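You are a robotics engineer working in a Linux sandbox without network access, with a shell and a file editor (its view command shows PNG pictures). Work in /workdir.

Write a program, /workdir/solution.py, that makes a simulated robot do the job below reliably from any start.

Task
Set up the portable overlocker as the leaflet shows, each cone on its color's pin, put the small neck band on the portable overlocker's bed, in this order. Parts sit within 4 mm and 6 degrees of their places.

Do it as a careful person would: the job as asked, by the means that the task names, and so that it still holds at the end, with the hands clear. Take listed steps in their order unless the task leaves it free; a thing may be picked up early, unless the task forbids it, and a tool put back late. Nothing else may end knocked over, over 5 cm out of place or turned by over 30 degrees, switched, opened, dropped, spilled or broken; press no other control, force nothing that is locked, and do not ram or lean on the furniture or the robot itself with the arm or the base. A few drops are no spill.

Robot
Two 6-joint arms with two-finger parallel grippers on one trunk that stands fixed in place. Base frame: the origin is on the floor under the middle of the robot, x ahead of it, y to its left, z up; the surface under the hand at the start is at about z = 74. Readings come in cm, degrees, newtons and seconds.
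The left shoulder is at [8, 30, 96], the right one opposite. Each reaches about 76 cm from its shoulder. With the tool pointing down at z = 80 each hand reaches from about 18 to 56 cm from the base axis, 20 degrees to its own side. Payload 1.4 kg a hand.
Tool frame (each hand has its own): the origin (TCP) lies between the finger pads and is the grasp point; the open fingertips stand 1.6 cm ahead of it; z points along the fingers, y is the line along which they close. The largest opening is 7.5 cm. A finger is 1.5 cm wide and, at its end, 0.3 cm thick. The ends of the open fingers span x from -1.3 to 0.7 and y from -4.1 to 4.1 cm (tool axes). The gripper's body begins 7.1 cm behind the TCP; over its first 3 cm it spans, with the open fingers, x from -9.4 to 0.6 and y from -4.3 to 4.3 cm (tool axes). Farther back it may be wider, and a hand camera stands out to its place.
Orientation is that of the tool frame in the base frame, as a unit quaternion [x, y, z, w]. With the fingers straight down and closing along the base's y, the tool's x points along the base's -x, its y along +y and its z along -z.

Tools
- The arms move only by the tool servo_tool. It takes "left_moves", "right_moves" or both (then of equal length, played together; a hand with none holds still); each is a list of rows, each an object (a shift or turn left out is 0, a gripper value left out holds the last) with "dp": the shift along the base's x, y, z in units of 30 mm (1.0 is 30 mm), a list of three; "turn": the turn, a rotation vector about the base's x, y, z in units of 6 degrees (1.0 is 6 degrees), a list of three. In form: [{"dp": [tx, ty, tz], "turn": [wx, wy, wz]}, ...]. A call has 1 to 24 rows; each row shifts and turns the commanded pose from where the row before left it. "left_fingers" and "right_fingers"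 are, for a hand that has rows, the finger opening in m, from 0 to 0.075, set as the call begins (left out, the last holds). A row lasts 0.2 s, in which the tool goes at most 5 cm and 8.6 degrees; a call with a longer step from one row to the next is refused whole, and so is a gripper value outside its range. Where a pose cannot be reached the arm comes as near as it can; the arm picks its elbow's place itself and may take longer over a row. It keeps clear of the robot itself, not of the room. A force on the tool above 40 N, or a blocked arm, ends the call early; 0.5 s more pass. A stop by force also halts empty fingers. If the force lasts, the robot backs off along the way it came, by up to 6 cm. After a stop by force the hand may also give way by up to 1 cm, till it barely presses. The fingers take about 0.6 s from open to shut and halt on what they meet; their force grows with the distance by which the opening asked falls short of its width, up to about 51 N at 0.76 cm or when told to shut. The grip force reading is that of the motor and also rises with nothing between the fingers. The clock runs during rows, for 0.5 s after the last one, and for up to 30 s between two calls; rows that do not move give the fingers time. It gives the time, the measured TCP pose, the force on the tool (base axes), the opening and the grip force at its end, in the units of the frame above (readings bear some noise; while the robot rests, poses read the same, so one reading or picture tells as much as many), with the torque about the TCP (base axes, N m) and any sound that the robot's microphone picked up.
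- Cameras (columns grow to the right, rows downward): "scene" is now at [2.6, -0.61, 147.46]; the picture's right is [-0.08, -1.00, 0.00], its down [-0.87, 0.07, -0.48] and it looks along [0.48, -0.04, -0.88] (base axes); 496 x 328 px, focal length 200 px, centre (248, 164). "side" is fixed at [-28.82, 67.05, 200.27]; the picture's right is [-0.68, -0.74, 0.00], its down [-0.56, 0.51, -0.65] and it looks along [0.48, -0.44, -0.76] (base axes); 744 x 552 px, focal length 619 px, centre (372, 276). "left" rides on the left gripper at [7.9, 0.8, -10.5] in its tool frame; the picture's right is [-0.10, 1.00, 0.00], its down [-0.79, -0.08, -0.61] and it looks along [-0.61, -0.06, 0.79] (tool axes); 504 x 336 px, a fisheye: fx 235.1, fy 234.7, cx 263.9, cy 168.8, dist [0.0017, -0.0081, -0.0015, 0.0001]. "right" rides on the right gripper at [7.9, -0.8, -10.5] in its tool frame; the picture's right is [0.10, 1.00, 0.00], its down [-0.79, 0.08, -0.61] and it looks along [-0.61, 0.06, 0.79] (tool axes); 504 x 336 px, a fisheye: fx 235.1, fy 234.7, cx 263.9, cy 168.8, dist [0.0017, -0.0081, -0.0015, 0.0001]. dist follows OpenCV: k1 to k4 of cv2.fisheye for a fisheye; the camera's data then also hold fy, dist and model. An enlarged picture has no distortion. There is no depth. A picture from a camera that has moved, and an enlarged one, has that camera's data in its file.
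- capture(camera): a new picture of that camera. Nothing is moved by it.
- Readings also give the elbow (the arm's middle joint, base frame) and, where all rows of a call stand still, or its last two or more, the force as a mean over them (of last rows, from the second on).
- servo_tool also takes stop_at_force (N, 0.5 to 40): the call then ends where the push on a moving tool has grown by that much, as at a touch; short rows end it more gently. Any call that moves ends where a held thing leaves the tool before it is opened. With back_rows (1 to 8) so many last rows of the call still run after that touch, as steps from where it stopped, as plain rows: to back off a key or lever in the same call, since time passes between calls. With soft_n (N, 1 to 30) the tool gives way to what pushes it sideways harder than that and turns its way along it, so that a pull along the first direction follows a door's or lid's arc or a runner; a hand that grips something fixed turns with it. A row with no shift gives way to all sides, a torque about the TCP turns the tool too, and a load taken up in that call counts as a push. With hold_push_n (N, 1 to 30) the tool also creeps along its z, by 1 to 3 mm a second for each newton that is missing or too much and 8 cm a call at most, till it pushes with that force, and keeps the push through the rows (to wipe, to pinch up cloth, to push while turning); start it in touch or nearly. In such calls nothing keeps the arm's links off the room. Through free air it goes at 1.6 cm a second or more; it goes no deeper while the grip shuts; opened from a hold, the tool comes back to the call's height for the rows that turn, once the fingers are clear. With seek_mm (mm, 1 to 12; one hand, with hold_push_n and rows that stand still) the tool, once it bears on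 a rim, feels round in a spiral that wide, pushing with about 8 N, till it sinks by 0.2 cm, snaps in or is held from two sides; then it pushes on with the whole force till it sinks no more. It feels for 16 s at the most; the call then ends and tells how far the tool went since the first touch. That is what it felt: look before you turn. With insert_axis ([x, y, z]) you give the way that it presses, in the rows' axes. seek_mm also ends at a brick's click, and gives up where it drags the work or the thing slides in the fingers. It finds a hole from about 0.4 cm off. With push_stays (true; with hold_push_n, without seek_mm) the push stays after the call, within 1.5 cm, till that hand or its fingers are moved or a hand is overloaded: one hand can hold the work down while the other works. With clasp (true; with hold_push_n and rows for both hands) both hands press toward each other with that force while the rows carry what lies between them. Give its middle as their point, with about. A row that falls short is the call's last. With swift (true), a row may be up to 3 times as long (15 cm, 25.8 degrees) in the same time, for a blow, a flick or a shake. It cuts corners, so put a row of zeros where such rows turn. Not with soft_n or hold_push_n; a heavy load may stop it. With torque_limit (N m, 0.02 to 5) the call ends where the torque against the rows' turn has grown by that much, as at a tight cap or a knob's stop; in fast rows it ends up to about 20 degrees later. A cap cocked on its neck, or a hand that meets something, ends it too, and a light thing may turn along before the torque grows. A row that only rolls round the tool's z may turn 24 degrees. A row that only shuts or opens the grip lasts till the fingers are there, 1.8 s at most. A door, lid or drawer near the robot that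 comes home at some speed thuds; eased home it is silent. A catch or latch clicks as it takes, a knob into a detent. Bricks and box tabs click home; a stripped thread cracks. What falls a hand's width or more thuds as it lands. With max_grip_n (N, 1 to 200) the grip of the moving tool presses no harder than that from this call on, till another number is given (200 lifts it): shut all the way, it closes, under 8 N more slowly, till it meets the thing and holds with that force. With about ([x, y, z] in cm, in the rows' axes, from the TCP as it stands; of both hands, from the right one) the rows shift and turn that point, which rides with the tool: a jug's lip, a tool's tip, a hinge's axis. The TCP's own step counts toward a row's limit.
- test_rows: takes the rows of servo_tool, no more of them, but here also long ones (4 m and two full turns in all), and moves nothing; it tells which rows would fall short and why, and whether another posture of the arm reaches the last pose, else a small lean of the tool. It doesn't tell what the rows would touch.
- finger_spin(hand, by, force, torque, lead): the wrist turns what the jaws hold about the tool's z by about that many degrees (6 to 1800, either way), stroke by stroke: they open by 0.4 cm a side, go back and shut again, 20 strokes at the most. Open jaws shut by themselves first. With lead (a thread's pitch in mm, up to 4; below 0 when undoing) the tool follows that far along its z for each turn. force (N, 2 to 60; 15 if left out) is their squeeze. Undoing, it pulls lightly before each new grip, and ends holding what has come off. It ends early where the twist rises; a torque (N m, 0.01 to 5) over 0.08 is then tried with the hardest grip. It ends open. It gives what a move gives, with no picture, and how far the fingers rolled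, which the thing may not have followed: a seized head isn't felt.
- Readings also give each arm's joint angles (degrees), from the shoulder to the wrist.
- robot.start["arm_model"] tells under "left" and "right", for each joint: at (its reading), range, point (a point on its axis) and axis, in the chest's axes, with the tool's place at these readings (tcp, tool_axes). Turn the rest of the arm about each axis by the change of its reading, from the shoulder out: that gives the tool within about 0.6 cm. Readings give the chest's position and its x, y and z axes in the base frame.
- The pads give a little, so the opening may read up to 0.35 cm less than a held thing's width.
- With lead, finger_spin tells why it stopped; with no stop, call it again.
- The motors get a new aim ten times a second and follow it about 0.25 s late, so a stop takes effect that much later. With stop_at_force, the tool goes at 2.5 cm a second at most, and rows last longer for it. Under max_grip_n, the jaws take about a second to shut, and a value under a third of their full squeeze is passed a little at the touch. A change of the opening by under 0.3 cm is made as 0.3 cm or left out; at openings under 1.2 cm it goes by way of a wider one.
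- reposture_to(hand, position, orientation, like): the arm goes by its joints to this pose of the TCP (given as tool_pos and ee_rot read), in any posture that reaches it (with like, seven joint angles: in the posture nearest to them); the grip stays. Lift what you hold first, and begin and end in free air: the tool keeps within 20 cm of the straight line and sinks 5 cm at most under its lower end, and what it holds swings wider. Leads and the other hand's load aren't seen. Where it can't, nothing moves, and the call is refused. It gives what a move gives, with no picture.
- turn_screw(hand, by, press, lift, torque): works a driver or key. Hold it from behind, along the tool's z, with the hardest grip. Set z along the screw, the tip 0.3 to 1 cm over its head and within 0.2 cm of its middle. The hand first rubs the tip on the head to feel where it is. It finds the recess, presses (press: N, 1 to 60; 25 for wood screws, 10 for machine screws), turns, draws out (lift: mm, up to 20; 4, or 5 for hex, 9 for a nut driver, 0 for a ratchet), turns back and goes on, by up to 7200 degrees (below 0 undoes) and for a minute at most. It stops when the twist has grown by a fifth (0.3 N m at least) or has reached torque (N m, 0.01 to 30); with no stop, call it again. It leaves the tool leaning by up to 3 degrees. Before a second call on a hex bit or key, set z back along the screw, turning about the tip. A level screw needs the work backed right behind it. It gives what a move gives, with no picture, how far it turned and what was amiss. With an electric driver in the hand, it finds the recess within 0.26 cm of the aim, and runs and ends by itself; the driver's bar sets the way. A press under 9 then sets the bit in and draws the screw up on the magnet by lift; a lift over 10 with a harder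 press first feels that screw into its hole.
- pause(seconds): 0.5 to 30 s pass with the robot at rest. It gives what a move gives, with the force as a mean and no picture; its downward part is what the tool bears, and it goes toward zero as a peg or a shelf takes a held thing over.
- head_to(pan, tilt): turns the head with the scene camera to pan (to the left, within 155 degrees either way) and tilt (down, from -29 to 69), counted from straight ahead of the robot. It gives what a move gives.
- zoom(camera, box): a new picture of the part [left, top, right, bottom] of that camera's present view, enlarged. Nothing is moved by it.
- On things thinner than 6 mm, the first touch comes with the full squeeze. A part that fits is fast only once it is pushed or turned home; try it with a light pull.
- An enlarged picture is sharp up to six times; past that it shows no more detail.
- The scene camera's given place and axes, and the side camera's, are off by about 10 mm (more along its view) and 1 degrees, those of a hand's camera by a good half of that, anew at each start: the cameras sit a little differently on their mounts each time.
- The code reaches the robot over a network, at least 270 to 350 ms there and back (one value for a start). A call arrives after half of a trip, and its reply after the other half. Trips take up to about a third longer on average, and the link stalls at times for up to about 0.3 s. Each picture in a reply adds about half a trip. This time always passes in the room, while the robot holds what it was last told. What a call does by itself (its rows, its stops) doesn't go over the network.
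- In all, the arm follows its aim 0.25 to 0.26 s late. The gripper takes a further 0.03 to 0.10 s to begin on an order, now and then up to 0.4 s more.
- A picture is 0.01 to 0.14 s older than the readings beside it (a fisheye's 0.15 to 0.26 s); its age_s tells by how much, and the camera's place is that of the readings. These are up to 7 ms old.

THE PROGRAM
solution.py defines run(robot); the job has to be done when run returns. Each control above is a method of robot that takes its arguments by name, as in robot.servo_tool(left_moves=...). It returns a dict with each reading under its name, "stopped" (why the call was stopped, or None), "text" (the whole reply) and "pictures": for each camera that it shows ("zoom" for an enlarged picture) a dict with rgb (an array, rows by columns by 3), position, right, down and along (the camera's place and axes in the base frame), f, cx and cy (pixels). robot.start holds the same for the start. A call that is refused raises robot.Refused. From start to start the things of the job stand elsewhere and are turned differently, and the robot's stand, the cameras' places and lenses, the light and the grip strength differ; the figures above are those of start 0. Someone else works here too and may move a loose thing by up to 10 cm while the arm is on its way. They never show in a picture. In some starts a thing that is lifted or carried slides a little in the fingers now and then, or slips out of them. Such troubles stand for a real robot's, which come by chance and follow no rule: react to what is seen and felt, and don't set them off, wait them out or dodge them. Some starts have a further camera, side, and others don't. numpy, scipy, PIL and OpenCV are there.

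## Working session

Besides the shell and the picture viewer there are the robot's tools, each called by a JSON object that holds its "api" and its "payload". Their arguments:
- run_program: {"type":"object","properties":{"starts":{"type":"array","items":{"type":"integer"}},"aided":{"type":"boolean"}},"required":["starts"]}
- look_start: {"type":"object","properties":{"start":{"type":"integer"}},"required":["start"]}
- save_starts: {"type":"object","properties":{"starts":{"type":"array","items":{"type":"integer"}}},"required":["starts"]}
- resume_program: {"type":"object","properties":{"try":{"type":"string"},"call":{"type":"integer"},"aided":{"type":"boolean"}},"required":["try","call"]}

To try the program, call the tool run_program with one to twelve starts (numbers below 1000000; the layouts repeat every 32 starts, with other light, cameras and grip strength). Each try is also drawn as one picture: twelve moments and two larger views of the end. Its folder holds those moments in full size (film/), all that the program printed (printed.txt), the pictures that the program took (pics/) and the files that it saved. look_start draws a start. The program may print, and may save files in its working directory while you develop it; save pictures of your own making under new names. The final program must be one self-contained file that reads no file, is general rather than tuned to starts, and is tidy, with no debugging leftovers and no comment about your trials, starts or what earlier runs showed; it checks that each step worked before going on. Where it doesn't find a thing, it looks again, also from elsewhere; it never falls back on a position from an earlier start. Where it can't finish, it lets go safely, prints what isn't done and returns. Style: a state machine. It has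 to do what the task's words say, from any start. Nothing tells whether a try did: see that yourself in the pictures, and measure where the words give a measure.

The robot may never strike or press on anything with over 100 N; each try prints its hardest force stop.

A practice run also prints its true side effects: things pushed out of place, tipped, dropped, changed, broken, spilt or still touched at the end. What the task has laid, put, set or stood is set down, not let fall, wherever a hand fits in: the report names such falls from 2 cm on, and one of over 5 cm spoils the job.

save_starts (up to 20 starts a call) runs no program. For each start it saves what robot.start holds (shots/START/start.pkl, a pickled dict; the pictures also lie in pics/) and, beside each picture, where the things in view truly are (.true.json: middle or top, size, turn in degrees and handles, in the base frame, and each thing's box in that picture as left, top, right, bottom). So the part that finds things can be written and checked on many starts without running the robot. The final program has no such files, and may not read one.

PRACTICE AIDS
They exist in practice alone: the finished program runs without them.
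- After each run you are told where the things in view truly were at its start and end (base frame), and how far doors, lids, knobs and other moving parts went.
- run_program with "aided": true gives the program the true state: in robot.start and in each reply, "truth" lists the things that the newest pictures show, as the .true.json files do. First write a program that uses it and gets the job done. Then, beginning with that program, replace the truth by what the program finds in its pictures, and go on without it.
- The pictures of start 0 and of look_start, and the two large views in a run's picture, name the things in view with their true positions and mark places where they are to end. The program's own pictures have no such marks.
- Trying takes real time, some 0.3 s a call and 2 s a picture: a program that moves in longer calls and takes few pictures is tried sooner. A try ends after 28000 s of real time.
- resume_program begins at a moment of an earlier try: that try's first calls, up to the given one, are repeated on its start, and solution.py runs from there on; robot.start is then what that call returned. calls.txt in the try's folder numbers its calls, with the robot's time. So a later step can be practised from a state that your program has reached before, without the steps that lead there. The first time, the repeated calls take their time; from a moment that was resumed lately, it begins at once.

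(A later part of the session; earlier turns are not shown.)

```bash
cd /workdir && cat dev/lg; cat dev/dbg.py; wc -l runs/027_*/log.txt
```

```text
#!/bin/bash
# usage: lg RUN [grep -v patterns...]
f=$(ls -d /workdir/runs/$1*/ | head -1)log.txt; shift
a=(); for p in "$@"; do a+=(-e "$p"); done
grep -v -e STOPPED -e '== [AGC]' -e '== SEAT' "${a[@]}" $f | sed 's/true tilt/T/; s/cone holder/holder/; s/  */ /g; s/\[ /[/g' | cut -c1-135
import pickle,time,traceback,os
np.set_printoptions(suppress=True,precision=2,linewidth=200)
T0=time.time(); DBG={'n':0,'truth':None,'calls':0}; LOGF=open('log.txt','w')
def say(*a): print(f'[{DBG["calls"]}|{DBG.get("clock",0):.0f}|{time.time()-T0:.0f}]',*a,flush=True,file=LOGF)
_call=Rig.call
def call(self,control,**kw):
    try: r=_call(self,control,**kw)
    except Exception as e: say('REFUSED',control,e); raise
    DBG['calls']+=1; DBG['clock']=r.get('clock',DBG.get('clock',0))
    if r.get('truth') and r.get('pictures'): DBG['truth']=r['truth']
    if r.get('stopped'): say('STOPPED',str(r['stopped'])[:110])
    if 'sound' in r.get('text','').lower(): say('SOUND',[l for l in r['text'].split('\n') if 'sound' in l.lower()])
    DBG['last']=r
    return r
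Rig.call=call
def overlay(pic,bodies,tag,others=(),scale=2):
    im=cv2.resize((255*(pic.rgb[...,::-1]/255.)**.75).astype(np.uint8),None,fx=scale,fy=scale,interpolation=cv2.INTER_CUBIC)
    for b in bodies:
        e=Edges(pic,b,[o for o in bodies if o is not b]+list(others),b.pose.p)
        for u,w in zip(e.pixels,e.crease):
            cv2.circle(im,tuple(np.round(((u+.5)*scale-.5)*8).astype(int)),6,(255,255,0) if w else (255,0,255),-1,cv2.LINE_AA,3)
    cv2.imwrite(f'o{DBG["calls"]:04d}_{tag}.jpg',im,[1,85])
def true_machine():
    for t in DBG['truth'] or []:
        if 'top' in t: DBG['M']=upright(t['top'],t['yaw'])@Pose((11,17,-9.5))
    return DBG.get('M')
def versus(bench,part):
    M=true_machine()
    if M is None: return ''
    mine=bench.machine.pose.local(part.middle); C=[t for t in DBG['truth'] if t['name'].split()[-1]==part.name.split()[-1] and 'centre' in t]
    if not C: return 'untold'
    t=min(C,key=lambda t:norm(M.local(t['centre'])-mine))
    return f"err {mine-M.local(t['centre'])} true tilt {t.get('tilt')} yaw {t.get('yaw')}"
_refit=Bench.refit
def refit(self,part,pictures,cov,search=False):
    b=part.pose; q=_refit(self,part,pictures,cov,search); d=b.twist_to(part.pose)
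    say(f'refit {part.name} q{q:.2f} at',self.machine.pose.local(part.pose.p),f't{part.pose.tilt:.1f} y{part.pose.yaw:.1f} d{norm(d[:3]):.2f}/{norm(d[3:]):.1f}',versus(self,part))
    for i,p in enumerate(pictures): overlay(p,[part.body,self.machine],part.name.split()[-1]+str(i),self.things(part))
    return q
Bench.refit=refit
_learn=Arm.learn
def learn(self,pic,lm,others):
    b=self.tool; f=_learn(self,pic,lm,others); d=b.twist_to(self.tool)
    if (f.quality<.5 and f.agreed>15) or norm(d[:3])>.3 or norm(d[3:])>.6 or not self.calibrated: say(f'learn {self.name} q{f.quality:.2f} n{f.agreed:.0f}',d)
    if not self.calibrated: overlay(pic,[lm],'cal',others,1)
    return f
Arm.learn=learn
_fm=Arm.find_mount
def fm(self,pic):
    q,m=_fm(self,pic); say(f'mount {self.name} q{q:.2f}',self.given_mount.twist_to(m),pic.white); return q,m
Arm.find_mount=fm
_survey=Bench.survey
def survey(self):
    p=_survey(self); overlay(p,[self.machine]+[q.body for q in self.parts if q.pose],'survey',scale=1)
    lost=[q.name for q in self.parts if not q.pose]; say('survey M',self.machine.pose.p,f'{self.machine.pose.yaw:.1f}','lost',lost,'heaps',len(self.heaps))
    return p
Bench.survey=survey
_lower=Hands.lower
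def lower(self,part,goal,force):
    b=goal.local(part.pose.p); h=_lower(self,part,goal,force); say(f'lower F{force} from {b} h {h:.2f}',goal.local(part.pose.p)[:2],part.arm.force.round()); return h
Hands.lower=lower
_grip=Hands.grip
def grip(self,part,arm,grasp,hold):
    try: _grip(self,part,arm,grasp,hold)
    finally: say('grip',arm.opening,'of',grasp.width)
Hands.grip=grip
_follow=Arm.follow
def follow(self,path,speed):
    ok=_follow(self,path,speed)
    if not ok: say('MISS joints',self.joints,'path',np.round(path).astype(int).tolist(),txt(DBG['last']))
    return ok
Arm.follow=follow
def traced(name):
    f=getattr(Job,name)
    def g(self):
        if name not in('plan','survey'): say('==',name.upper(),self.step.name)
        try: r=f(self)
        except Setback as e: say('!! SETBACK',e); raise
        if name=='plan':
            l=self.leg; d=lambda s:s and f'{s.cost:.1f}(t{angle_between(s.tool.R[:,2],-Z):.0f} h{heading(s.tool.R[:,2]):.0f})'
            say(f'== PLAN {self.step.name} {l.cost:.1f} {l.arm.name} w{l.grasp.width}',self.part.pose.p,d(l.pick),d(l.place),'final' if l.final else f'via {l.target.p} {l.target.yaw:.0f}/{l.target.tilt:.0f}','air' if l.taker else '','yield' if self.hands.heaps_yield else '')
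        return r
    setattr(Job,name,g)
for _s in State:
    if _s is not State.END: traced(_s.name.lower())
def txt(r): return (r['text'].split('clock')[0]+'|'+r['text'].split('head pan')[1][20:]).replace('\n',' ')[:600]
FITS=[]; _fit=fit_pose
def fit_pose(body,pictures,covariance,others=(),pivot=None,search=True):
    pics=[(int(p.rgb.sum()),p.pose,p.white,list(p.blockers)) for p in pictures]
    f=_fit(body,pictures,covariance,others,pivot,search)
    if pictures[0].rgb.shape[1]<600 and len(FITS)<400: FITS.append(dict(call=DBG['calls'],pics=pics,body=body,cov=covariance,others=list(others),pivot=pivot,search=search,fit=f,truth=DBG['truth']))
    return f
def dump():
    import sys,types
    m=types.ModuleType(__name__); m.__dict__.update(globals()); sys.modules[__name__]=m
    pickle.dump(FITS,open('fits.pkl','wb'))
_run=run
def run(robot):
    try: _run(robot)
    finally: dump(); print(f'real {time.time()-T0:.0f}s, cpu {time.process_time():.0f}s, {DBG["calls"]} calls')
SETBACKS_A_STEP=int(5)
import io,base64
def snapshot(job):
    import sys,types
    m=types.ModuleType(__name__); m.__dict__.update(globals()); sys.modules[__name__]=m
    kinds=[s.kind for s in job.steps]
    class P(pickle.Pickler):
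        def persistent_id(s,o):
            if o is job.robot: return 'robot'
            if isinstance(o,Kind): return kinds.index(o)
    with open(f'snap{DBG["calls"]}.pkl','wb') as f: P(f).dump(job.__dict__)
def restore(job,data):
    kinds=[s.kind for s in job.steps]; robot=job.robot
    class U(pickle.Unpickler):
        def persistent_load(s,k): return robot if k=='robot' else kinds[k]
        def find_class(s,m,n): return globals()[n] if n in globals() and not m.startswith(('numpy','scipy','builtins','copyreg')) else super().find_class(m,n)
    job.__dict__.update(U(io.BytesIO(data)).load())
_plan=Job.plan
def plan(self):
    snapshot(self); return _plan(self)
Job.plan=plan
RESUME=None
_init=Job.__init__
def init(self,robot):
    if RESUME is None: return _init(self,robot)
    class Fake: start=RESUME_START
    _init(self,Fake); self.robot=robot; restore(self,base64.b64decode(RESUME[1])); DBG['calls']=RESUME[0]
    Job.start=lambda self:State.PLAN
Job.__init__=init
  325 runs/027_start16/log.txt
  173 runs/027_start22/log.txt
  208 runs/027_start25/log.txt
  301 runs/027_start4/log.txt
 1007 total
```

```bash
cd /workdir && dev/lg 027_start4 learn survey mount | head -150 | cut -c1-220
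```

```text
[0|0|0] == START bed extension
[36|79|48] == PLAN bed extension 2.4 right w5.5 [45.32 -41.98 74.53] 0.2(t20 h-5) 2.2(t20 h89) final 
[39|86|51] refit bed extension q0.87 at [9.22 -39.26 0.96] t0.7 y-4.9 d0.43/0.8 err [0.08 -0.13 0.21] T 0 yaw -93.0
[42|90|52] refit bed extension q0.85 at [9.19 -39.23 1. ] t0.7 y-4.8 d0.06/0.3 err [0.06 -0.09 0.25] T 0 yaw -93.0
[45|96|54] grip 5.46 of 5.5
[47|97|56] refit bed extension q0.77 at [8.98 -39.07 3.64] t0.6 y-5.0 d0.06/0.3 err [-0.03 -0.13 0.29] T 1 yaw -94.0
[51|114|66] refit bed extension q0.81 at [-13.19 -16.84 6.02] t1.2 y89.4 d0.13/0.7 err [-0.06 0.09 -0.03] T 1 yaw 1.0
[53|114|67] refit bed extension q0.75 at [-13.25 -16.84 6.01] t1.5 y89.4 d0.06/0.5 err [-0.08 0.09 -0.04] T 1 yaw 1.0
[59|120|71] refit bed extension q0.71 at [-13.11 -17.12 4.79] t0.2 y88.8 d0.06/0.1 err [-0.11 0.09 -0.06] T 1 yaw 0.0
[63|127|75] lower F2 from [-0.06 0.03 1.73] h 1.25 [-0.07 0.07] [-3. -0. 4.]
[67|131|78] refit bed extension q0.79 at [-13.37 -16.76 2.01] t2.1 y88.8 d0.38/2.0 err [-0.15 0.08 -0.14] T 0 yaw 0.0
[75|137|88] == PLAN trim catcher 2.7 right w0.25 [48.4 -49.91 74.41] 0.6(t30 h-101) 1.2(t30 h89) final 
[78|151|92] refit trim catcher q0.72 at [12.15 -47.48 1.01] t1.7 y169.0 d0.78/1.9 err [-0.05 -0.52 0.21] T 0 yaw -10.0
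[80|154|94] refit trim catcher q0.67 at [12.18 -47.49 1.04] t2.0 y168.4 d0.04/0.9 err [-0. -0.53 0.23] T 0 yaw -10.0
[82|159|96] grip 0.22 of 0.25
[84|161|97] refit trim catcher q0.75 at [12.29 -47.39 4.03] t1.5 y169.0 d0.31/1.0 err [-0.01 -0.24 0.53] T 0 yaw -10.0
[87|171|104] refit trim catcher q0.67 at [9.89 -30.06 4.19] t1.1 y-1.6 d0.16/1.0 err [0.07 -0.13 0.19] T 1 yaw 180.0
[89|171|105] refit trim catcher q0.73 at [9.81 -29.86 4.13] t0.7 y-1.4 d0.24/0.4 err [-0. 0.06 0.13] T 1 yaw 180.0
[93|175|108] refit trim catcher q0.77 at [9.65 -29.69 3.51] t0.1 y-0.9 d0.02/0.2 err [-0.05 0.11 0.11] T 0 yaw -180.0
[97|182|110] lower F2 from [-0.01 0.1 1.32] h 0.51 [0.05 0.12] [-2. 0. 0.]
[100|184|113] refit trim catcher q0.71 at [9.7 -29.55 3.77] t0.3 y-1.2 d0.06/0.2 err [-0. 0.14 0.17] T 0 yaw 180.0
[103|186|115] refit trim catcher q0.72 at [9.57 -29.53 3.71] t0.3 y-1.2 d0.02/0.1 err [-0.03 0.06 0.11] T 1 yaw 180.0
[108|194|118] lower F2 from [0.07 0. 1.46] h 0.72 [0.01 -0.01] [-1. 0. 1.]
[111|196|120] refit trim catcher q0.72 at [9.73 -29.68 3.74] t0.5 y-0.9 d0.03/0.2 err [-0.05 0.12 0.14] T 1 yaw -180.0
[114|198|122] refit trim catcher q0.76 at [9.55 -29.74 3.55] t0.4 y-1.0 d0.07/0.3 err [0.04 0.07 0.15] T 0 yaw 180.0
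[118|204|125] lower F2 from [-0.08 0.12 1.3 ] h 0.62 [-0.11 0.1 ] [-6. 0. 1.]
[121|206|128] refit trim catcher q0.73 at [9.65 -29.6 3.76] t0.7 y-1.1 d0.06/0.2 err [-0.02 0.09 0.16] T 1 yaw 180.0
[124|208|129] refit trim catcher q0.71 at [9.67 -29.6 3.66] t0.1 y-1.2 d0.09/0.1 err [-0.03 0.1 0.16] T 0 yaw 180.0
[128|215|133] lower F2 from [0.17 -0.13 1.39] h 1.04 [0.13 -0.16] [-1. 2. 4.]
[131|217|135] refit trim catcher q0.72 at [9.89 -29.79 3.54] t0.2 y-0.8 d0.01/0.2 err [-0.01 0.11 0.14] T 0 yaw -180.0
[134|219|137] refit trim catcher q0.72 at [9.54 -29.81 3.7 ] t0.2 y-1.2 d0.08/0.2 err [-0.05 0.1 0.1 ] T 0 yaw 180.0
[139|227|140] lower F2 from [-0.17 -0.1 1.25] h 0.52 [-0.25 -0.09] [1. -0. 1.]
[142|228|142] refit trim catcher q0.71 at [9.55 -29.72 3.86] t0.2 y-1.2 d0.04/0.1 err [-0.04 0.07 0.16] T 0 yaw 180.0
[145|231|144] refit trim catcher q0.78 at [9.72 -29.73 3.78] t0.2 y-1.1 d0.06/0.3 err [0.01 0.07 0.08] T 0 yaw 180.0
[150|239|147] lower F2 from [0.05 0.08 1.29] h 1.07 [0.1 0.08] [0. 0. 5.]
[153|240|149] refit trim catcher q0.77 at [9.83 -29.59 3.69] t0.2 y-1.4 d0.06/0.2 err [-0.06 0.12 0.09] T 0 yaw 180.0
[156|242|151] refit trim catcher q0.79 at [9.46 -29.48 3.51] t0.4 y-1.3 d0.04/0.2 err [-0.02 0.12 0.11] T 1 yaw 180.0
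[160|249|154] lower F2 from [-0.05 0.33 1.44] h 0.96 [-0.09 0.35] [-3. -0. 4.]
[163|250|156] refit trim catcher q0.85 at [9.6 -29.33 3.6 ] t0.2 y-1.2 d0.04/0.2 err [-0. 0.07 0.1 ] T 0 yaw -180.0
[166|253|158] refit trim catcher q0.72 at [9.86 -29.78 3.92] t0.3 y-0.9 d0.20/0.5 err [-0.04 0.11 0.22] T 0 yaw -180.0
[171|260|163] lower F2 from [0.25 -0.31 1.37] h 1.02 [0.28 -0.29] [-5. 2. 1.]
[172|262|164] !! SETBACK the trim catcher does not go in
[172|262|164] == RECOVER trim catcher
[180|267|172] == PLAN trim catcher 1.0 right w0.25 [32.41 -25.78 128.67] None 1.0(t31 h88) final 
[182|278|177] refit trim catcher q0.72 at [9.66 -29.98 4.47] t0.7 y-2.2 d0.30/0.5 err [0.05 -0.06 0.17] T 1 yaw 179.0
[184|278|178] refit trim catcher q0.77 at [9.56 -29.82 4.42] t0.5 y-2.1 d0.21/0.3 err [-0.05 0.1 0.12] T 1 yaw 179.0
[189|283|181] refit trim catcher q0.74 at [9.51 -29.51 3.4 ] t0.5 y-0.8 d0.26/0.3 err [0.01 0.17 0.2 ] T 1 yaw -180.0
[193|290|184] lower F2 from [0.04 0.06 1.51] h 1.01 [0.04 0.03] [-1. 0. 3.]
[196|291|186] refit trim catcher q0.72 at [9.97 -29.81 3.72] t0.5 y-1.1 d0.26/0.3 err [-0.04 0.11 0.12] T 0 yaw 180.0
[199|293|188] refit trim catcher q0.71 at [9.65 -29.74 3.62] t0.4 y-1.3 d0.06/0.1 err [-0.04 0.07 0.12] T 1 yaw 180.0
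[203|300|191] lower F2 from [-0.06 -0.08 1.43] h 0.59 [-0.07 -0.04] [0. -0. -0.]
[206|302|193] refit trim catcher q0.72 at [9.77 -29.65 3.79] t0.2 y-0.9 d0.05/0.2 err [-0.03 0.15 0.09] T 0 yaw 180.0
[209|304|195] refit trim catcher q0.74 at [9.54 -29.62 3.65] t0.2 y-1.1 d0.08/0.0 err [0.03 0.08 0.15] T 0 yaw 180.0
[213|311|198] lower F2 from [-0.03 0.16 1.36] h 0.56 [-0.05 0.09] [-1. 1. 0.]
[216|313|200] refit trim catcher q0.77 at [9.71 -29.6 3.81] t0.3 y-1.1 d0.12/0.1 err [0.02 0.11 0.11] T 1 yaw 180.0
[219|315|202] refit trim catcher q0.73 at [9.66 -29.59 3.82] t0.4 y-1.1 d0.09/0.2 err [-0.03 0.12 0.12] T 1 yaw 180.0
[224|322|205] lower F2 from [0.15 -0.12 1.25] h 0.99 [0.2 -0.15] [-3. 1. 3.]
[227|324|207] refit trim catcher q0.74 at [9.93 -29.94 3.75] t0.1 y-1.2 d0.09/0.1 err [-0.07 0.16 0.15] T 0 yaw 180.0
[230|326|209] refit trim catcher q0.76 at [9.5 -29.76 3.59] t0.2 y-1.0 d0.04/0.2 err [0.01 0.14 0.09] T 1 yaw 180.0
[234|333|212] lower F2 from [-0.15 -0.03 1.46] h 0.68 [-0.12 0.02] [-1. -0. 1.]
[237|334|214] refit trim catcher q0.72 at [9.55 -29.67 3.72] t0.2 y-1.2 d0.05/0.1 err [-0.04 0.13 0.12] T 0 yaw 180.0
[240|337|216] refit trim catcher q0.76 at [9.93 -29.73 3.89] t0.4 y-1.2 d0.10/0.2 err [0.02 0.07 0.09] T 0 yaw 180.0
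[245|344|219] lower F2 from [-0.04 0.1 1.11] h 0.63 [0.13 0.07] [0. -0. 1.]
[248|346|221] refit trim catcher q0.73 at [9.82 -29.55 3.75] t0.1 y-1.0 d0.10/0.2 err [0.02 0.15 0.15] T 0 yaw 180.0
[251|348|223] refit trim catcher q0.77 at [9.43 -29.5 3.55] t0.2 y-1.0 d0.05/0.2 err [-0.06 0.1 0.15] T 1 yaw 180.0
[255|355|227] lower F2 from [-0.1 0.45 1.44] h 1.04 [-0.18 0.46] [-0. -1. 4.]
[258|357|229] refit trim catcher q0.73 at [9.61 -29.29 3.6 ] t0.2 y-1.5 d0.01/0.3 err [0.01 0.12 0.1 ] T 0 yaw 180.0
[261|359|230] refit trim catcher q0.71 at [9.83 -29.69 3.82] t0.1 y-1.2 d0.12/0.6 err [-0.07 0.11 0.12] T 0 yaw 180.0
[266|367|234] lower F2 from [0.15 -0.35 1.4 ] h 1.06 [0.25 -0.35] [2. -1. 5.]
[267|368|235] !! SETBACK the trim catcher does not go in
[267|368|235] == RECOVER trim catcher
[267|368|235] == PUT_AWAY trim catcher
[276|397|252] lower F2 from [0.05 0.06 2.04] h 0.94 [0.09 -0.32] [-2. 2. 3.]
[278|401|254] == RECOVER trim catcher
[287|409|264] == PLAN trim catcher 1.1 right w0.25 [30.91 -65.95 74.44] 0.4(t10 h26) 0.7(t10 h-1) final 
[290|423|268] refit trim catcher q0.85 at [-4.8 -63.26 0.5 ] t1.1 y-150.5 d0.28/1.9 err [-0.07 -0.29 0.5 ] T 0 yaw 31.0
[292|427|270] refit trim catcher q0.81 at [-4.6 -63.32 0.7 ] t1.8 y-150.4 d0.28/2.9 err [0.08 -0.26 0.7 ] T 0 yaw 31.0
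[295|432|272] grip 0.22 of 0.25
[297|434|274] refit trim catcher q0.76 at [-4.72 -63.5 3.39] t2.1 y-150.4 d0.14/0.6 err [-0.13 -0.33 0.79] T 1 yaw 31.0
[300|444|282] refit trim catcher q0.94 at [9.72 -29.54 4.9 ] t0.8 y178.7 d0.04/0.6 err [-0. 0.07 0.2 ] T 1 yaw 0.0
[302|444|284] refit trim catcher q0.90 at [9.73 -29.54 4.88] t0.9 y178.6 d0.03/0.1 err [0. 0.07 0.18] T 1 yaw 0.0
[308|450|288] refit trim catcher q0.89 at [9.58 -29.57 3.39] t0.1 y179.0 d0.07/0.2 err [0.08 0.03 0.09] T 1 yaw 0.0
[311|456|290] lower F2 from [-0.03 -0.03 1.29] h 0.97 [-0.03 -0.03] [0. -1. 5.]
[314|458|293] refit trim catcher q0.91 at [9.56 -29.59 3.74] t0.2 y178.9 d0.05/0.1 err [0.06 0.11 0.14] T 1 yaw 0.0
[317|460|295] refit trim catcher q0.92 at [9.66 -29.65 3.59] t0.3 y178.7 d0.03/0.2 err [0.05 0.04 0.09] T 1 yaw 0.0
[321|466|298] lower F2 from [-0.01 -0.08 1.3 ] h 0.65 [0.06 -0.11] [-0. 0. 1.]
[324|468|300] refit trim catcher q0.90 at [9.64 -29.77 3.92] t0.1 y179.1 d0.04/0.3 err [0.04 0.13 0.12] T 1 yaw 0.0
[327|470|302] refit trim catcher q0.92 at [9.77 -29.78 3.83] t0.4 y179.1 d0.06/0.3 err [0.06 0.12 0.13] T 1 yaw 0.0
[332|478|306] lower F2 from [0.11 0.06 1.1 ] h 0.62 [0.17 0.05] [-1. -0. 1.]
[335|479|308] refit trim catcher q0.89 at [9.81 -29.64 3.86] t0.7 y178.8 d0.06/0.6 err [0.01 0.09 0.16] T 1 yaw 0.0
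[338|482|310] refit trim catcher q0.94 at [9.41 -29.57 3.43] t0.3 y178.5 d0.05/0.1 err [0.02 0.04 0.13] T 1 yaw 0.0
[342|488|314] lower F2 from [-0.1 -0.04 1.36] h 0.61 [-0.09 -0.06] [1. 0. 0.]
[345|490|316] refit trim catcher q0.93 at [9.63 -29.65 4.06] t0.4 y179.1 d0.03/0.1 err [0.03 0.03 0.16] T 1 yaw 0.0
[349|493|319] refit trim catcher q0.93 at [9.61 -29.68 3.62] t0.2 y179.0 d0.04/0.2 err [0.01 0.12 0.12] T 1 yaw 0.0
[353|500|322] lower F2 from [-0.09 0.16 1.35] h 0.98 [-0.08 0.15] [1. -1. 4.]
[356|502|324] refit trim catcher q0.92 at [9.62 -29.53 3.74] t0.1 y178.7 d0.04/0.1 err [0.02 0.07 0.14] T 1 yaw 0.0
[359|504|326] refit trim catcher q0.94 at [9.69 -29.58 3.72] t0.1 y178.6 d0.06/0.1 err [0.09 0.02 0.12] T 1 yaw 0.0
[364|512|330] lower F2 from [0.02 -0.23 1.27] h 1.03 [0.11 -0.25] [-0. 1. 3.]
[367|513|332] refit trim catcher q0.91 at [9.67 -29.87 3.88] t0.8 y179.1 d0.14/0.9 err [0.07 0.1 0.08] T 1 yaw 0.0
[370|515|335] refit trim catcher q0.85 at [9.94 -29.85 3.81] t0.3 y179.2 d0.11/0.2 err [0.03 0.14 0.21] T 1 yaw 0.0
[375|523|339] lower F2 from [0.31 0.04 1.34] h 1.11 [0.4 -0.01] [-1. -0. 5.]
[378|524|341] refit trim catcher q0.87 at [10.02 -29.64 3.72] t0.6 y178.6 d0.09/0.7 err [0.02 0.08 0.12] T 1 yaw 0.0
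[381|527|343] refit trim catcher q0.94 at [9.31 -29.57 3.52] t0.5 y178.4 d0.05/0.3 err [0.01 0.05 0.12] T 1 yaw 0.0
[385|534|347] lower F2 from [-0.4 -0.1 1.42] h 1.02 [-0.37 -0.06] [-3. 0. 3.]
[386|535|348] !! SETBACK the trim catcher does not go in
[386|535|348] == RECOVER trim catcher
[394|540|356] == PLAN trim catcher 0.3 right w0.25 [33.29 -28.69 129.25] None 0.3(t10 h2) final 
[396|551|362] refit trim catcher q0.91 at [9.61 -29.85 4.38] t0.3 y178.2 d0.15/0.5 err [0.11 0.04 0.18] T 1 yaw -1.0
[398|551|363] refit trim catcher q0.81 at [9.62 -29.83 4.32] t0.2 y178.2 d0.07/0.3 err [0.13 0.07 0.12] T 1 yaw -1.0
[403|556|366] refit trim catcher q0.82 at [9.66 -29.67 3.28] t0.3 y178.9 d0.12/0.3 err [0.06 0.04 0.18] T 1 yaw 0.0
[406|562|370] lower F2 from [-0. -0.05 1.39] h 0.65 [0.01 -0.05] [0. -0. 1.]
[409|563|372] refit trim catcher q0.90 at [9.68 -29.61 3.86] t0.1 y178.8 d0.16/0.2 err [0.09 0.09 0.16] T 1 yaw 0.0
[412|565|374] refit trim catcher q0.94 at [9.67 -29.58 3.69] t0.3 y178.6 d0.04/0.2 err [0.06 0.01 0.09] T 1 yaw 0.0
[417|573|378] lower F2 from [-0.04 -0.04 1.42] h 0.61 [-0.05 -0.05] [-0. 0. 1.]
[420|575|380] refit trim catcher q0.90 at [9.71 -29.73 3.83] t0.0 y178.9 d0.04/0.1 err [0.11 0.07 0.13] T 1 yaw 0.0
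[423|577|382] refit trim catcher q0.93 at [9.74 -29.72 3.77] t0.1 y179.0 d0.06/0.1 err [0.04 0.07 0.07] T 1 yaw 0.0
[428|585|386] lower F2 from [0.18 0.03 1.33] h 1.10 [0.24 0.04] [1. -1. 4.]
[431|586|388] refit trim catcher q0.88 at [9.82 -29.68 3.74] t0.3 y179.0 d0.05/0.1 err [0.11 0.11 0.14] T 1 yaw 0.0
[434|589|390] refit trim catcher q0.87 at [9.5 -29.65 3.49] t0.4 y178.8 d0.04/0.1 err [0.1 0.04 0.09] T 1 yaw 0.0
[438|596|394] lower F2 from [-0.14 0.01 1.28] h 0.98 [-0.17 0.01] [-0. -1. 4.]
[441|597|396] refit trim catcher q0.92 at [9.58 -29.75 3.83] t0.3 y178.7 d0.04/0.2 err [0.09 0.06 0.13] T 1 yaw 0.0
[444|599|399] refit trim catcher q0.92 at [9.62 -29.73 3.82] t0.3 y178.8 d0.06/0.1 err [0.03 0.07 0.12] T 1 yaw 0.0
[449|607|403] lower F2 from [-0.06 0.22 1.32] h 0.98 [-0.02 0.16] [-3. 0. 4.]
[452|609|406] refit trim catcher q0.94 at [9.65 -29.38 3.73] t0.3 y178.7 d0.03/0.1 err [0.04 0.11 0.13] T 1 yaw 0.0
[455|611|409] refit trim catcher q0.92 at [9.65 -29.64 3.72] t0.2 y178.3 d0.05/0.2 err [0.04 0.05 0.12] T 1 yaw 0.0
[460|619|413] lower F2 from [0.04 -0.21 1.38] h 1.08 [0.04 -0.15] [2. 0. 4.]
[463|620|416] refit trim catcher q0.88 at [9.79 -29.83 3.79] t0.8 y179.3 d0.08/0.9 err [0.09 0.04 0.09] T 1 yaw 0.0
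[466|623|418] refit trim catcher q0.86 at [9.84 -29.83 3.79] t0.4 y178.9 d0.10/0.3 err [0.04 0.16 0.19] T 1 yaw 0.0
[471|630|423] lower F2 from [0.29 0.11 1.28] h 1.05 [0.28 0.1 ] [-3. 1. 4.]
[474|632|426] refit trim catcher q0.89 at [10.07 -29.6 3.81] t0.7 y178.8 d0.08/0.7 err [0.06 0.13 0.2 ] T 0 yaw 0.0
[477|634|429] refit trim catcher q0.93 at [9.45 -29.65 3.57] t0.5 y178.5 d0.08/0.1 err [0.06 0.07 0.07] T 1 yaw 0.0
[481|641|432] lower F2 from [-0.35 -0.07 1.45] h 1.04 [-0.33 -0.11] [-4. 0. 3.]
[482|643|433] !! SETBACK the trim catcher does not go in
[482|643|433] == RECOVER trim catcher
[482|643|433] == PUT_AWAY trim catcher
[490|666|449] lower F2 from [-0.1 0.17 2. ] h 1.07 [0.01 0.11] [0. -1. 0.]
[492|669|454] == RECOVER trim catcher
[500|675|463] == PLAN trim catcher 1.1 right w0.25 [30.68 -65.61 74.57] 0.4(t20 h0) 0.7(t20 h-1) final 
[503|689|468] refit trim catcher q0.79 at [-5.04 -63.21 0.54] t0.3 y-179.8 d0.14/0.2 err [-0.15 -0.31 0.54] T 0 yaw 1.0
[505|693|469] refit trim catcher q0.70 at [-4.97 -63.26 0.53] t2.0 y-179.7 d0.09/2.2 err [-0.06 -0.29 0.53] T 0 yaw 1.0
[507|697|471] grip 0.22 of 0.25
[509|699|473] refit trim catcher q0.88 at [-4.88 -63.24 3.24] t2.6 y-179.8 d0.05/0.8 err [0.01 -0.25 0.64] T 0 yaw 2.0
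[512|709|480] refit trim catcher q0.90 at [9.75 -29.85 4.91] t0.9 y179.0 d0.03/0.5 err [0.02 0.03 0.21] T 1 yaw 0.0
[514|709|482] refit trim catcher q0.87 at [9.75 -29.85 4.87] t0.7 y179.0 d0.06/0.5 err [0.03 0.06 0.17] T 1 yaw 0.0
[520|714|486] refit trim catcher q0.92 at [9.78 -29.72 3.35] t0.2 y178.8 d0.03/0.2 err [0.08 0.08 0.15] T 1 yaw 0.0
[523|720|489] lower F2 from [-0.04 -0.01 1.36] h 0.47 [0.01 -0.01] [0. -0. 1.]
[526|722|491] refit trim catcher q0.91 at [9.73 -29.67 4.07] t0.1 y179.0 d0.11/0.1 err [0.03 0.03 0.17] T 1 yaw 0.0
[530|726|494] refit trim catcher q0.93 at [9.64 -29.74 3.54] t0.4 y178.9 d0.07/0.1 err [0.03 0.07 0.14] T 1 yaw 0.0
[534|732|498] lower F2 from [-0.03 0.04 1.43] h 0.59 [-0.02 0.03] [-2. 0. 1.]
[537|734|502] refit trim catcher q0.93 at [9.64 -29.62 3.94] t0.1 y178.7 d0.03/0.1 err [0.05 0.08 0.14] T 1 yaw 0.0
```

```bash
cd /workdir && sed -n 90,104p runs/027_start4/calls.txt | cut -c1-330; cat runs/026_start25/log.txt | cut -c1-200 | head -60; ls dev
```

```text
90 173.8 s servo_tool
91 174.8 s servo_tool
92 175.1 s capture
93 175.7 s zoom
94 177.1 s servo_tool
95 178.1 s servo_tool
96 179.3 s servo_tool
97 182.0 s servo_tool
98 183.6 s servo_tool
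99 183.9 s capture
100 184.4 s zoom
101 185.9 s servo_tool
102 186.2 s capture
103 186.8 s zoom
104 188.2 s servo_tool
aid.py
arm1.py
arm2.py
ba1.py
ba2.py
bench.py
build.py
dbg.py
ed.py
feas.py
feas2.py
fing1.py
grip0.py
kin0.py
lg
lib.py
mach0.py
mbench.py
mont.py
pfit.py
pick0.py
replay.py
sv.py
svtest.py
view0.py
x1.py
x10.py
x11.py
x2.py
x3.py
x4.py
x5.py
x6.py
x7.py
x8.py
x9.pycat: runs/026_start25/log.txt: No such file or directory
```

```bash
cd /workdir && dev/lg 027_start16 learn survey mount refit | cut -c1-150; grep MISS runs/027_*/log.txt | cut -c1-900
```

```text
[0|0|0] == START bed extension
[36|79|42] == PLAN bed extension 2.4 right w5.5 [53.62 -29. 74.47] 0.2(t20 h-2) 2.2(t20 h89) final 
[43|94|47] grip 5.44 of 5.5
[59|120|64] lower F2 from [0.02 -0.12 1.68] h 1.14 [-0.09 -0.07] [-3. -2. 3.]
[71|130|76] == PLAN trim catcher 2.6 right w0.25 [53.78 -37.48 73.96] 0.9(t35 h-90) 0.8(t35 h89) final 
[74|144|83] == PLAN trim catcher 2.6 right w0.25 [52.51 -37.98 75.03] 0.9(t36 h-89) 0.8(t35 h89) final 
[77|151|86] !! SETBACK the trim catcher is not where it was
[77|151|86] == RECOVER trim catcher
[85|156|96] == PLAN trim catcher 2.1 right w0.25 [58.21 -31.21 74.28] 0.3(t50 h4) 1.5(t50 h-1) final 
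[88|171|102] == PLAN trim catcher 2.1 right w0.25 [57.61 -32.01 75.25] 0.3(t51 h2) 1.5(t50 h-1) final 
[95|186|108] grip 0.23 of 0.25
[109|201|120] lower F2 from [-0.03 0.01 1.39] h 1.17 [0.63 0.12] [-2. -2. 8.]
[119|212|128] lower F2 from [-0.01 -0.01 1.32] h 1.21 [0.64 0.11] [-2. -1. 6.]
[129|223|134] lower F2 from [0.42 -0.02 1.56] h 1.14 [0.91 0.14] [1. -1. 4.]
[138|233|141] lower F2 from [-0.04 -0.11 1.38] h 0.94 [0.12 -0.02] [-7. -3. 7.]
[149|245|149] lower F2 from [-0.16 0.19 1.31] h 0.80 [0.14 0.32] [-2. -1. 4.]
[159|256|156] lower F2 from [-0.03 -0.06 1.4 ] h 0.56 [0.19 -0.01] [-7. -3. 11.]
[169|267|165] lower F2 from [0.36 0.05 1.41] h 1.05 [0.87 0.17] [-2. -1. 6.]
[178|278|173] lower F2 from [-0.3 -0.04 1.36] h 0.25 [0.17 0.05] [0. -1. 4.]
[190|288|182] == PLAN holder 0.5 left w3.3 [35.3 22.39 74.44] 0.2(t20 h-4) 0.3(t20 h-21) final 
[197|309|188] grip 3.24 of 3.3
[207|328|199] lower F2 from [0.04 -0.01 7.88] h 4.48 [-0.02 0.02] [1. -1. 2.]
[208|333|201] lower F5 from [-0.02 0.02 4.48] h -0.28 [-0.01 0.03] [-6. 2. 6.]
[220|344|210] == PLAN holder 0.4 left w3.3 [35.29 35.35 74.45] 0.2(t8 h-28) 0.2(t10 h-1) final 
[228|365|217] grip 3.27 of 3.3
[240|386|231] lower F2 from [0.03 0.03 7.66] h 5.65 [0.03 0.01] [0. -0. 1.]
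[241|391|235] lower F5 from [0.03 0.01 5.65] h 1.03 [0.02 -0.01] [-1. 0. -0.]
[242|394|237] lower F9 from [0.02 -0.01 1.03] h -0.24 [0.04 0.01] [2. -1. 10.]
[254|404|248] == PLAN holder 0.4 left w3.3 [28.32 31.08 74.47] 0.2(t10 h12) 0.2(t10 h-21) final 
[261|425|255] grip 3.23 of 3.3
[274|447|268] lower F2 from [-0.01 -0.01 7.63] h 5.74 [-0.02 -0.03] [0. 0. 2.]
[275|452|271] lower F5 from [-0.02 -0.03 5.74] h 1.93 [-0.04 0.08] [-0. -1. 2.]
[276|456|273] lower F9 from [-0.04 0.08 1.93] h -0.19 [-0.05 0.09] [0. -0. 12.]
[288|466|283] == PLAN holder 0.4 left w3.3 [28.26 22.45 74.44] 0.2(t10 h-8) 0.2(t10 h-21) final 
[297|489|292] grip 3.23 of 3.3
[309|509|305] lower F2 from [-0.14 -0.14 7.77] h 6.23 [-0.1 -0.1] [1. -0. 1.]
[310|515|309] lower F5 from [-0.1 -0.1 6.23] h 3.24 [-0.01 -0.04] [-0. -0. 2.]
[311|519|312] lower F9 from [-0.01 -0.04 3.24] h -0.07 [-0.06 -0.02] [0. 0. 4.]
[323|529|321] == PLAN blue cone 0.3 left w4.5 [43.32 22.13 74.41] 0.2(t19 h-6) 0.2(t20 h-21) final 
[330|549|327] grip 4.56 of 4.5
[343|572|340] lower F2 from [-0. -0.11 7.48] h 4.35 [0. -0.17] [8. -3. 0.]
[344|576|343] lower F5 from [0. -0.17 4.35] h -0.16 [-0.02 -0.18] [4. -2. 7.]
[356|587|360] == PLAN green cone 5.1 left w5.3 [58.45 33.23 77.32] 0.2(t25 h35) 0.4(t24 h-30) via [24.41 50.34 76.98] 60/96 
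[365|616|369] grip 5.35 of 5.3
[370|626|376] == SET_DOWN green cone
[375|634|380] lower F2 from [-0.1 1.88 -0.21] h 1.23 [-0.11 1.23] [-2. -3. 1.]
[385|642|387] == PLAN green cone 0.6 left w4.5 [23.94 49.78 77.08] 0.3(t43 h149) 0.2(t50 h-21) final 
[393|664|408] grip 4.6 of 4.5
[404|686|431] lower F2 from [0.02 -0.03 7.37] h -0.22 [0.63 -0.15] [-0. -1. 2.]
[416|696|443] == PLAN red cone 0.3 left w4.5 [47.63 33.22 74.45] 0.2(t20 h4) 0.2(t20 h-21) final 
[423|716|450] grip 4.49 of 4.5
[435|736|462] lower F2 from [0.01 0.06 7.44] h 5.18 [0.06 0.05] [-0. -1. -0.]
[436|742|465] lower F5 from [0.06 0.05 5.18] h 0.75 [0.01 0.2 ] [-1. 0. 0.]
[437|744|468] lower F9 from [0.01 0.2 0.75] h -0.11 [0.33 0.1 ] [-4. 1. 7.]
[449|754|479] == PLAN yellow cone 0.3 left w4.5 [52.36 22.04 74.45] 0.2(t20 h-11) 0.2(t20 h-31) final 
[458|776|488] grip 4.53 of 4.5
[471|798|502] lower F2 from [0.01 0. 7.36] h 5.08 [-0.1 0.04] [0. 0. 0.]
[472|803|505] lower F5 from [-0.1 0.04 5.08] h 0.97 [-0.08 0.13] [-0. -0. -0.]
[473|805|507] lower F9 from [-0.08 0.13 0.97] h -0.06 [0.21 -0.01] [-0. 0. 7.]
[485|816|520] == PLAN thread tree 1.6 right w1.45 [53.03 -44.09 74.77] 1.0(t75 h49) 0.6(t76 h49) final 
[492|839|529] grip 1.4 of 1.45
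[503|862|549] !! SETBACK the thread tree is not in the hand as it was
[503|862|549] == RECOVER thread tree
[512|873|561] == PLAN thread tree 1.0 right w1.45 [30.37 -31.82 116.35] None 1.0(t76 h50) final 
[529|905|587] lower F2 from [0.08 -0.02 3.45] h 2.73 [0.61 0.55] [0. -1. 2.]
[541|919|603] lower F2 from [-0.02 -0.04 3.58] h 2.08 [0.53 0.56] [1. 1. 1.]
[542|922|607] lower F5 from [0.53 0.56 2.08] h -0.30 [0.8 0.86] [-1. -2. 4.]
[556|940|619] == PLAN neck band 2.0 right w0.7 [31.67 -31.15 74.97] 0.4(t1 h6) 1.6(t0 h0) final 
[565|966|629] grip 7.5 of 0.7
[565|966|629] !! SETBACK the grasp missed the neck band
[565|966|629] == RECOVER neck band
[574|973|636] == PLAN neck band 2.1 right w0.7 [31.31 -31.23 74.83] 0.4(t10 h82) 1.6(t10 h89) final 
[585|1001|645] grip 7.5 of 0.7
[585|1001|645] !! SETBACK the grasp missed the neck band
[585|1001|645] == RECOVER neck band
[594|1008|652] == PLAN neck band 2.3 right w0.7 [31.23 -31.15 75.06] 0.5(t20 h86) 1.7(t20 h89) final 
[603|1033|660] grip 7.48 of 0.7
[603|1033|660] !! SETBACK the grasp missed the neck band
[603|1033|660] == RECOVER neck band
[612|1040|667] == PLAN neck band 2.3 right w0.7 [31.24 -31.16 75.02] 0.4(t1 h11) 1.6(t0 h0) final 
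[622|1067|677] grip 7.46 of 0.7
[622|1067|677] !! SETBACK the grasp missed the neck band
[622|1067|677] == RECOVER neck band
[631|1074|683] == PLAN neck band 2.4 right w0.7 [33.67 -31.23 75.36] 0.4(t11 h85) 1.6(t10 h89) final 
[634|1085|686] == PLAN neck band 2.4 right w0.7 [34.06 -32.53 74.84] 0.5(t9 h84) 1.6(t10 h89) final 
[645|1105|694] grip 7.47 of 0.7
[645|1105|694] !! SETBACK the grasp missed the neck band
[645|1105|694] == RECOVER neck band
runs/027_start25/log.txt:[281|496|304] MISS joints [-35.16  19.85  91.49  58.2   -2.66 -10.45] path [[-23, 17, 127, 26, -1, 1], [-23, 15, 126, 29, -1, 1], [-23, 12, 123, 35, -1, 1], [-36, 21, 89, 60, -3, -12], [-36, 21, 93, 55, -3, -12], [-36, 22, 96, 51, -3, -12]] |stopped in row 10 (left hand): the held thing left the tool; the commanded pose is now the measured one
```

```bash
cd /workdir && cat dev/x11.py; cut -c1-200 runs/026_start25/printed.txt | head -70; cat dev/x10.py | head -50
```

```text
import pickle
def run(robot):
    rig=Rig(robot); arm=rig.arms[0]; L=[]
    def go(t,tag,speed=1.5,**o):
        j0=arm.joints.copy(); want=arm.joints_to(t.p[None],t.R[None])[0][0]
        r=arm.glide(t,speed,**o)
        L.append(dict(tag=tag,j0=j0,want=want,j1=arm.joints.copy(),p=arm.reading.p.copy(),t=t.p.copy(),f=arm.force.copy(),st=r['stopped'],clock=r['clock']))
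    g=np.random.default_rng(0)
    arm.fingers(1.0)
    for base in (Pose((52,14,112),aimed(-20,20)),Pose((30,50,100),aimed(60,20))):
        go(base.shifted(6*Z),'far',3)
        for k in range(4):
            t=base.shifted(g.normal(0,0.5,3))
            for i in range(5): go(t,f's{i}')
        for i in range(3):
            r=robot.pause(seconds=2); arm.note(r); L.append(dict(tag='pause',j0=arm.joints,want=arm.joints,j1=arm.joints,p=arm.reading.p.copy(),t=t.p,f=arm.force.copy(),st=None,clock=0))
        for k in range(2):
            go(base.shifted(2*Z+g.normal(0,0.3,3)),'up')
            for i in range(10): go(Pose(np.r_[base.p[:2],arm.reading.p[2]-0.25],base.R),f'd{i}')
    t=Pose((22,60,82),aimed(60,20)); go(t.shifted(15*Z),'far',3); go(t,'far',2)
    for i in range(40):
        go(Pose(np.r_[t.p[:2],arm.reading.p[2]-(0.25 if arm.reading.p[2]<78 else 1)],t.R),f'c{i}')
        if arm.force[2]>20: break
    go(t,'up')
    pickle.dump(L,open('x.pkl','wb'))
def run(robot):
    job=Job(robot); h=job.hands; arm=job.arms[1]; other=job.arms[0]; part=h.parts[-1]; N=[0]
    def shot(tag,point,half=45):
        d=h.rig.call('capture',camera='side')['pictures']['side']; u=Picture(d).project(np.array(point,float))
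        z=h.rig.enlarged('side',u-half,np.array([2*half,2*half])); N[0]+=1
        cv2.imwrite(f's{N[0]:02d}_{tag}.png',np.array(z['rgb'])[...,::-1])
        say(tag,arm.tool.p,arm.opening,arm.force,[{k:v for k,v in t.items() if k not in('name','box')} for t in DBG['truth'] if 'band' in t['name']])
    part.pose=upright((30.4,-30.4,74),90)
    A=0
    R=aimed(90,0)
    tool=Pose(part.pose.p+A*Y+(1.6+7)*Z,R)
    arm.fingers(7.5,max_grip_n=200); h.go(arm,tool)
    h.refit(part,[h.hand_look(arm)],spread((.6,.6,.1),(.3,.3,3)),True)
    R=aimed(part.pose.yaw,0); tool=Pose(part.pose.p+A*Y+(1.6+.8)*Z,R)
    arm.settle(tool,within=.1); shot('over',part.pose.p)
    r=arm.glide(tool.shifted(-1.5*Z),.3,stop_at_force=5); shot('touch',part.pose.p)
    r=arm.send([STILL]*5,0,hold_push_n=3); say(txt(r)); shot('pinch',part.pose.p)
    for k in range(3):
        arm.glide(arm.tool.shifted(4*Z),1); shot('up',part.pose.p+4*Z); arm.picture()
    goal=h.machine.pose@job.steps[-1].seat
    t=Pose(goal.p+13*Z,aimed(90,0)); h.go(arm,t); shot('above',goal.p+4*Z); arm.picture()
    for k in range(3):
        arm.glide(arm.tool.shifted(-3*Z),1); shot('down',goal.p+4*Z)
    arm.glide(Pose(goal.p+2.0*Z,t.R),.5,stop_at_force=5); shot('low',goal.p+2*Z)
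    arm.fingers(7.5); shot('open',goal.p+2*Z)
    arm.glide(arm.tool.shifted(8*Z)); arm.picture(); h.park(arm); shot('end',goal.p+2*Z)
    h.rig.panorama(goal.p+np.array([(9,12,0),(-9,-12,0)]))
    say([t for t in DBG['truth'] if 'band' in t['name']])
```

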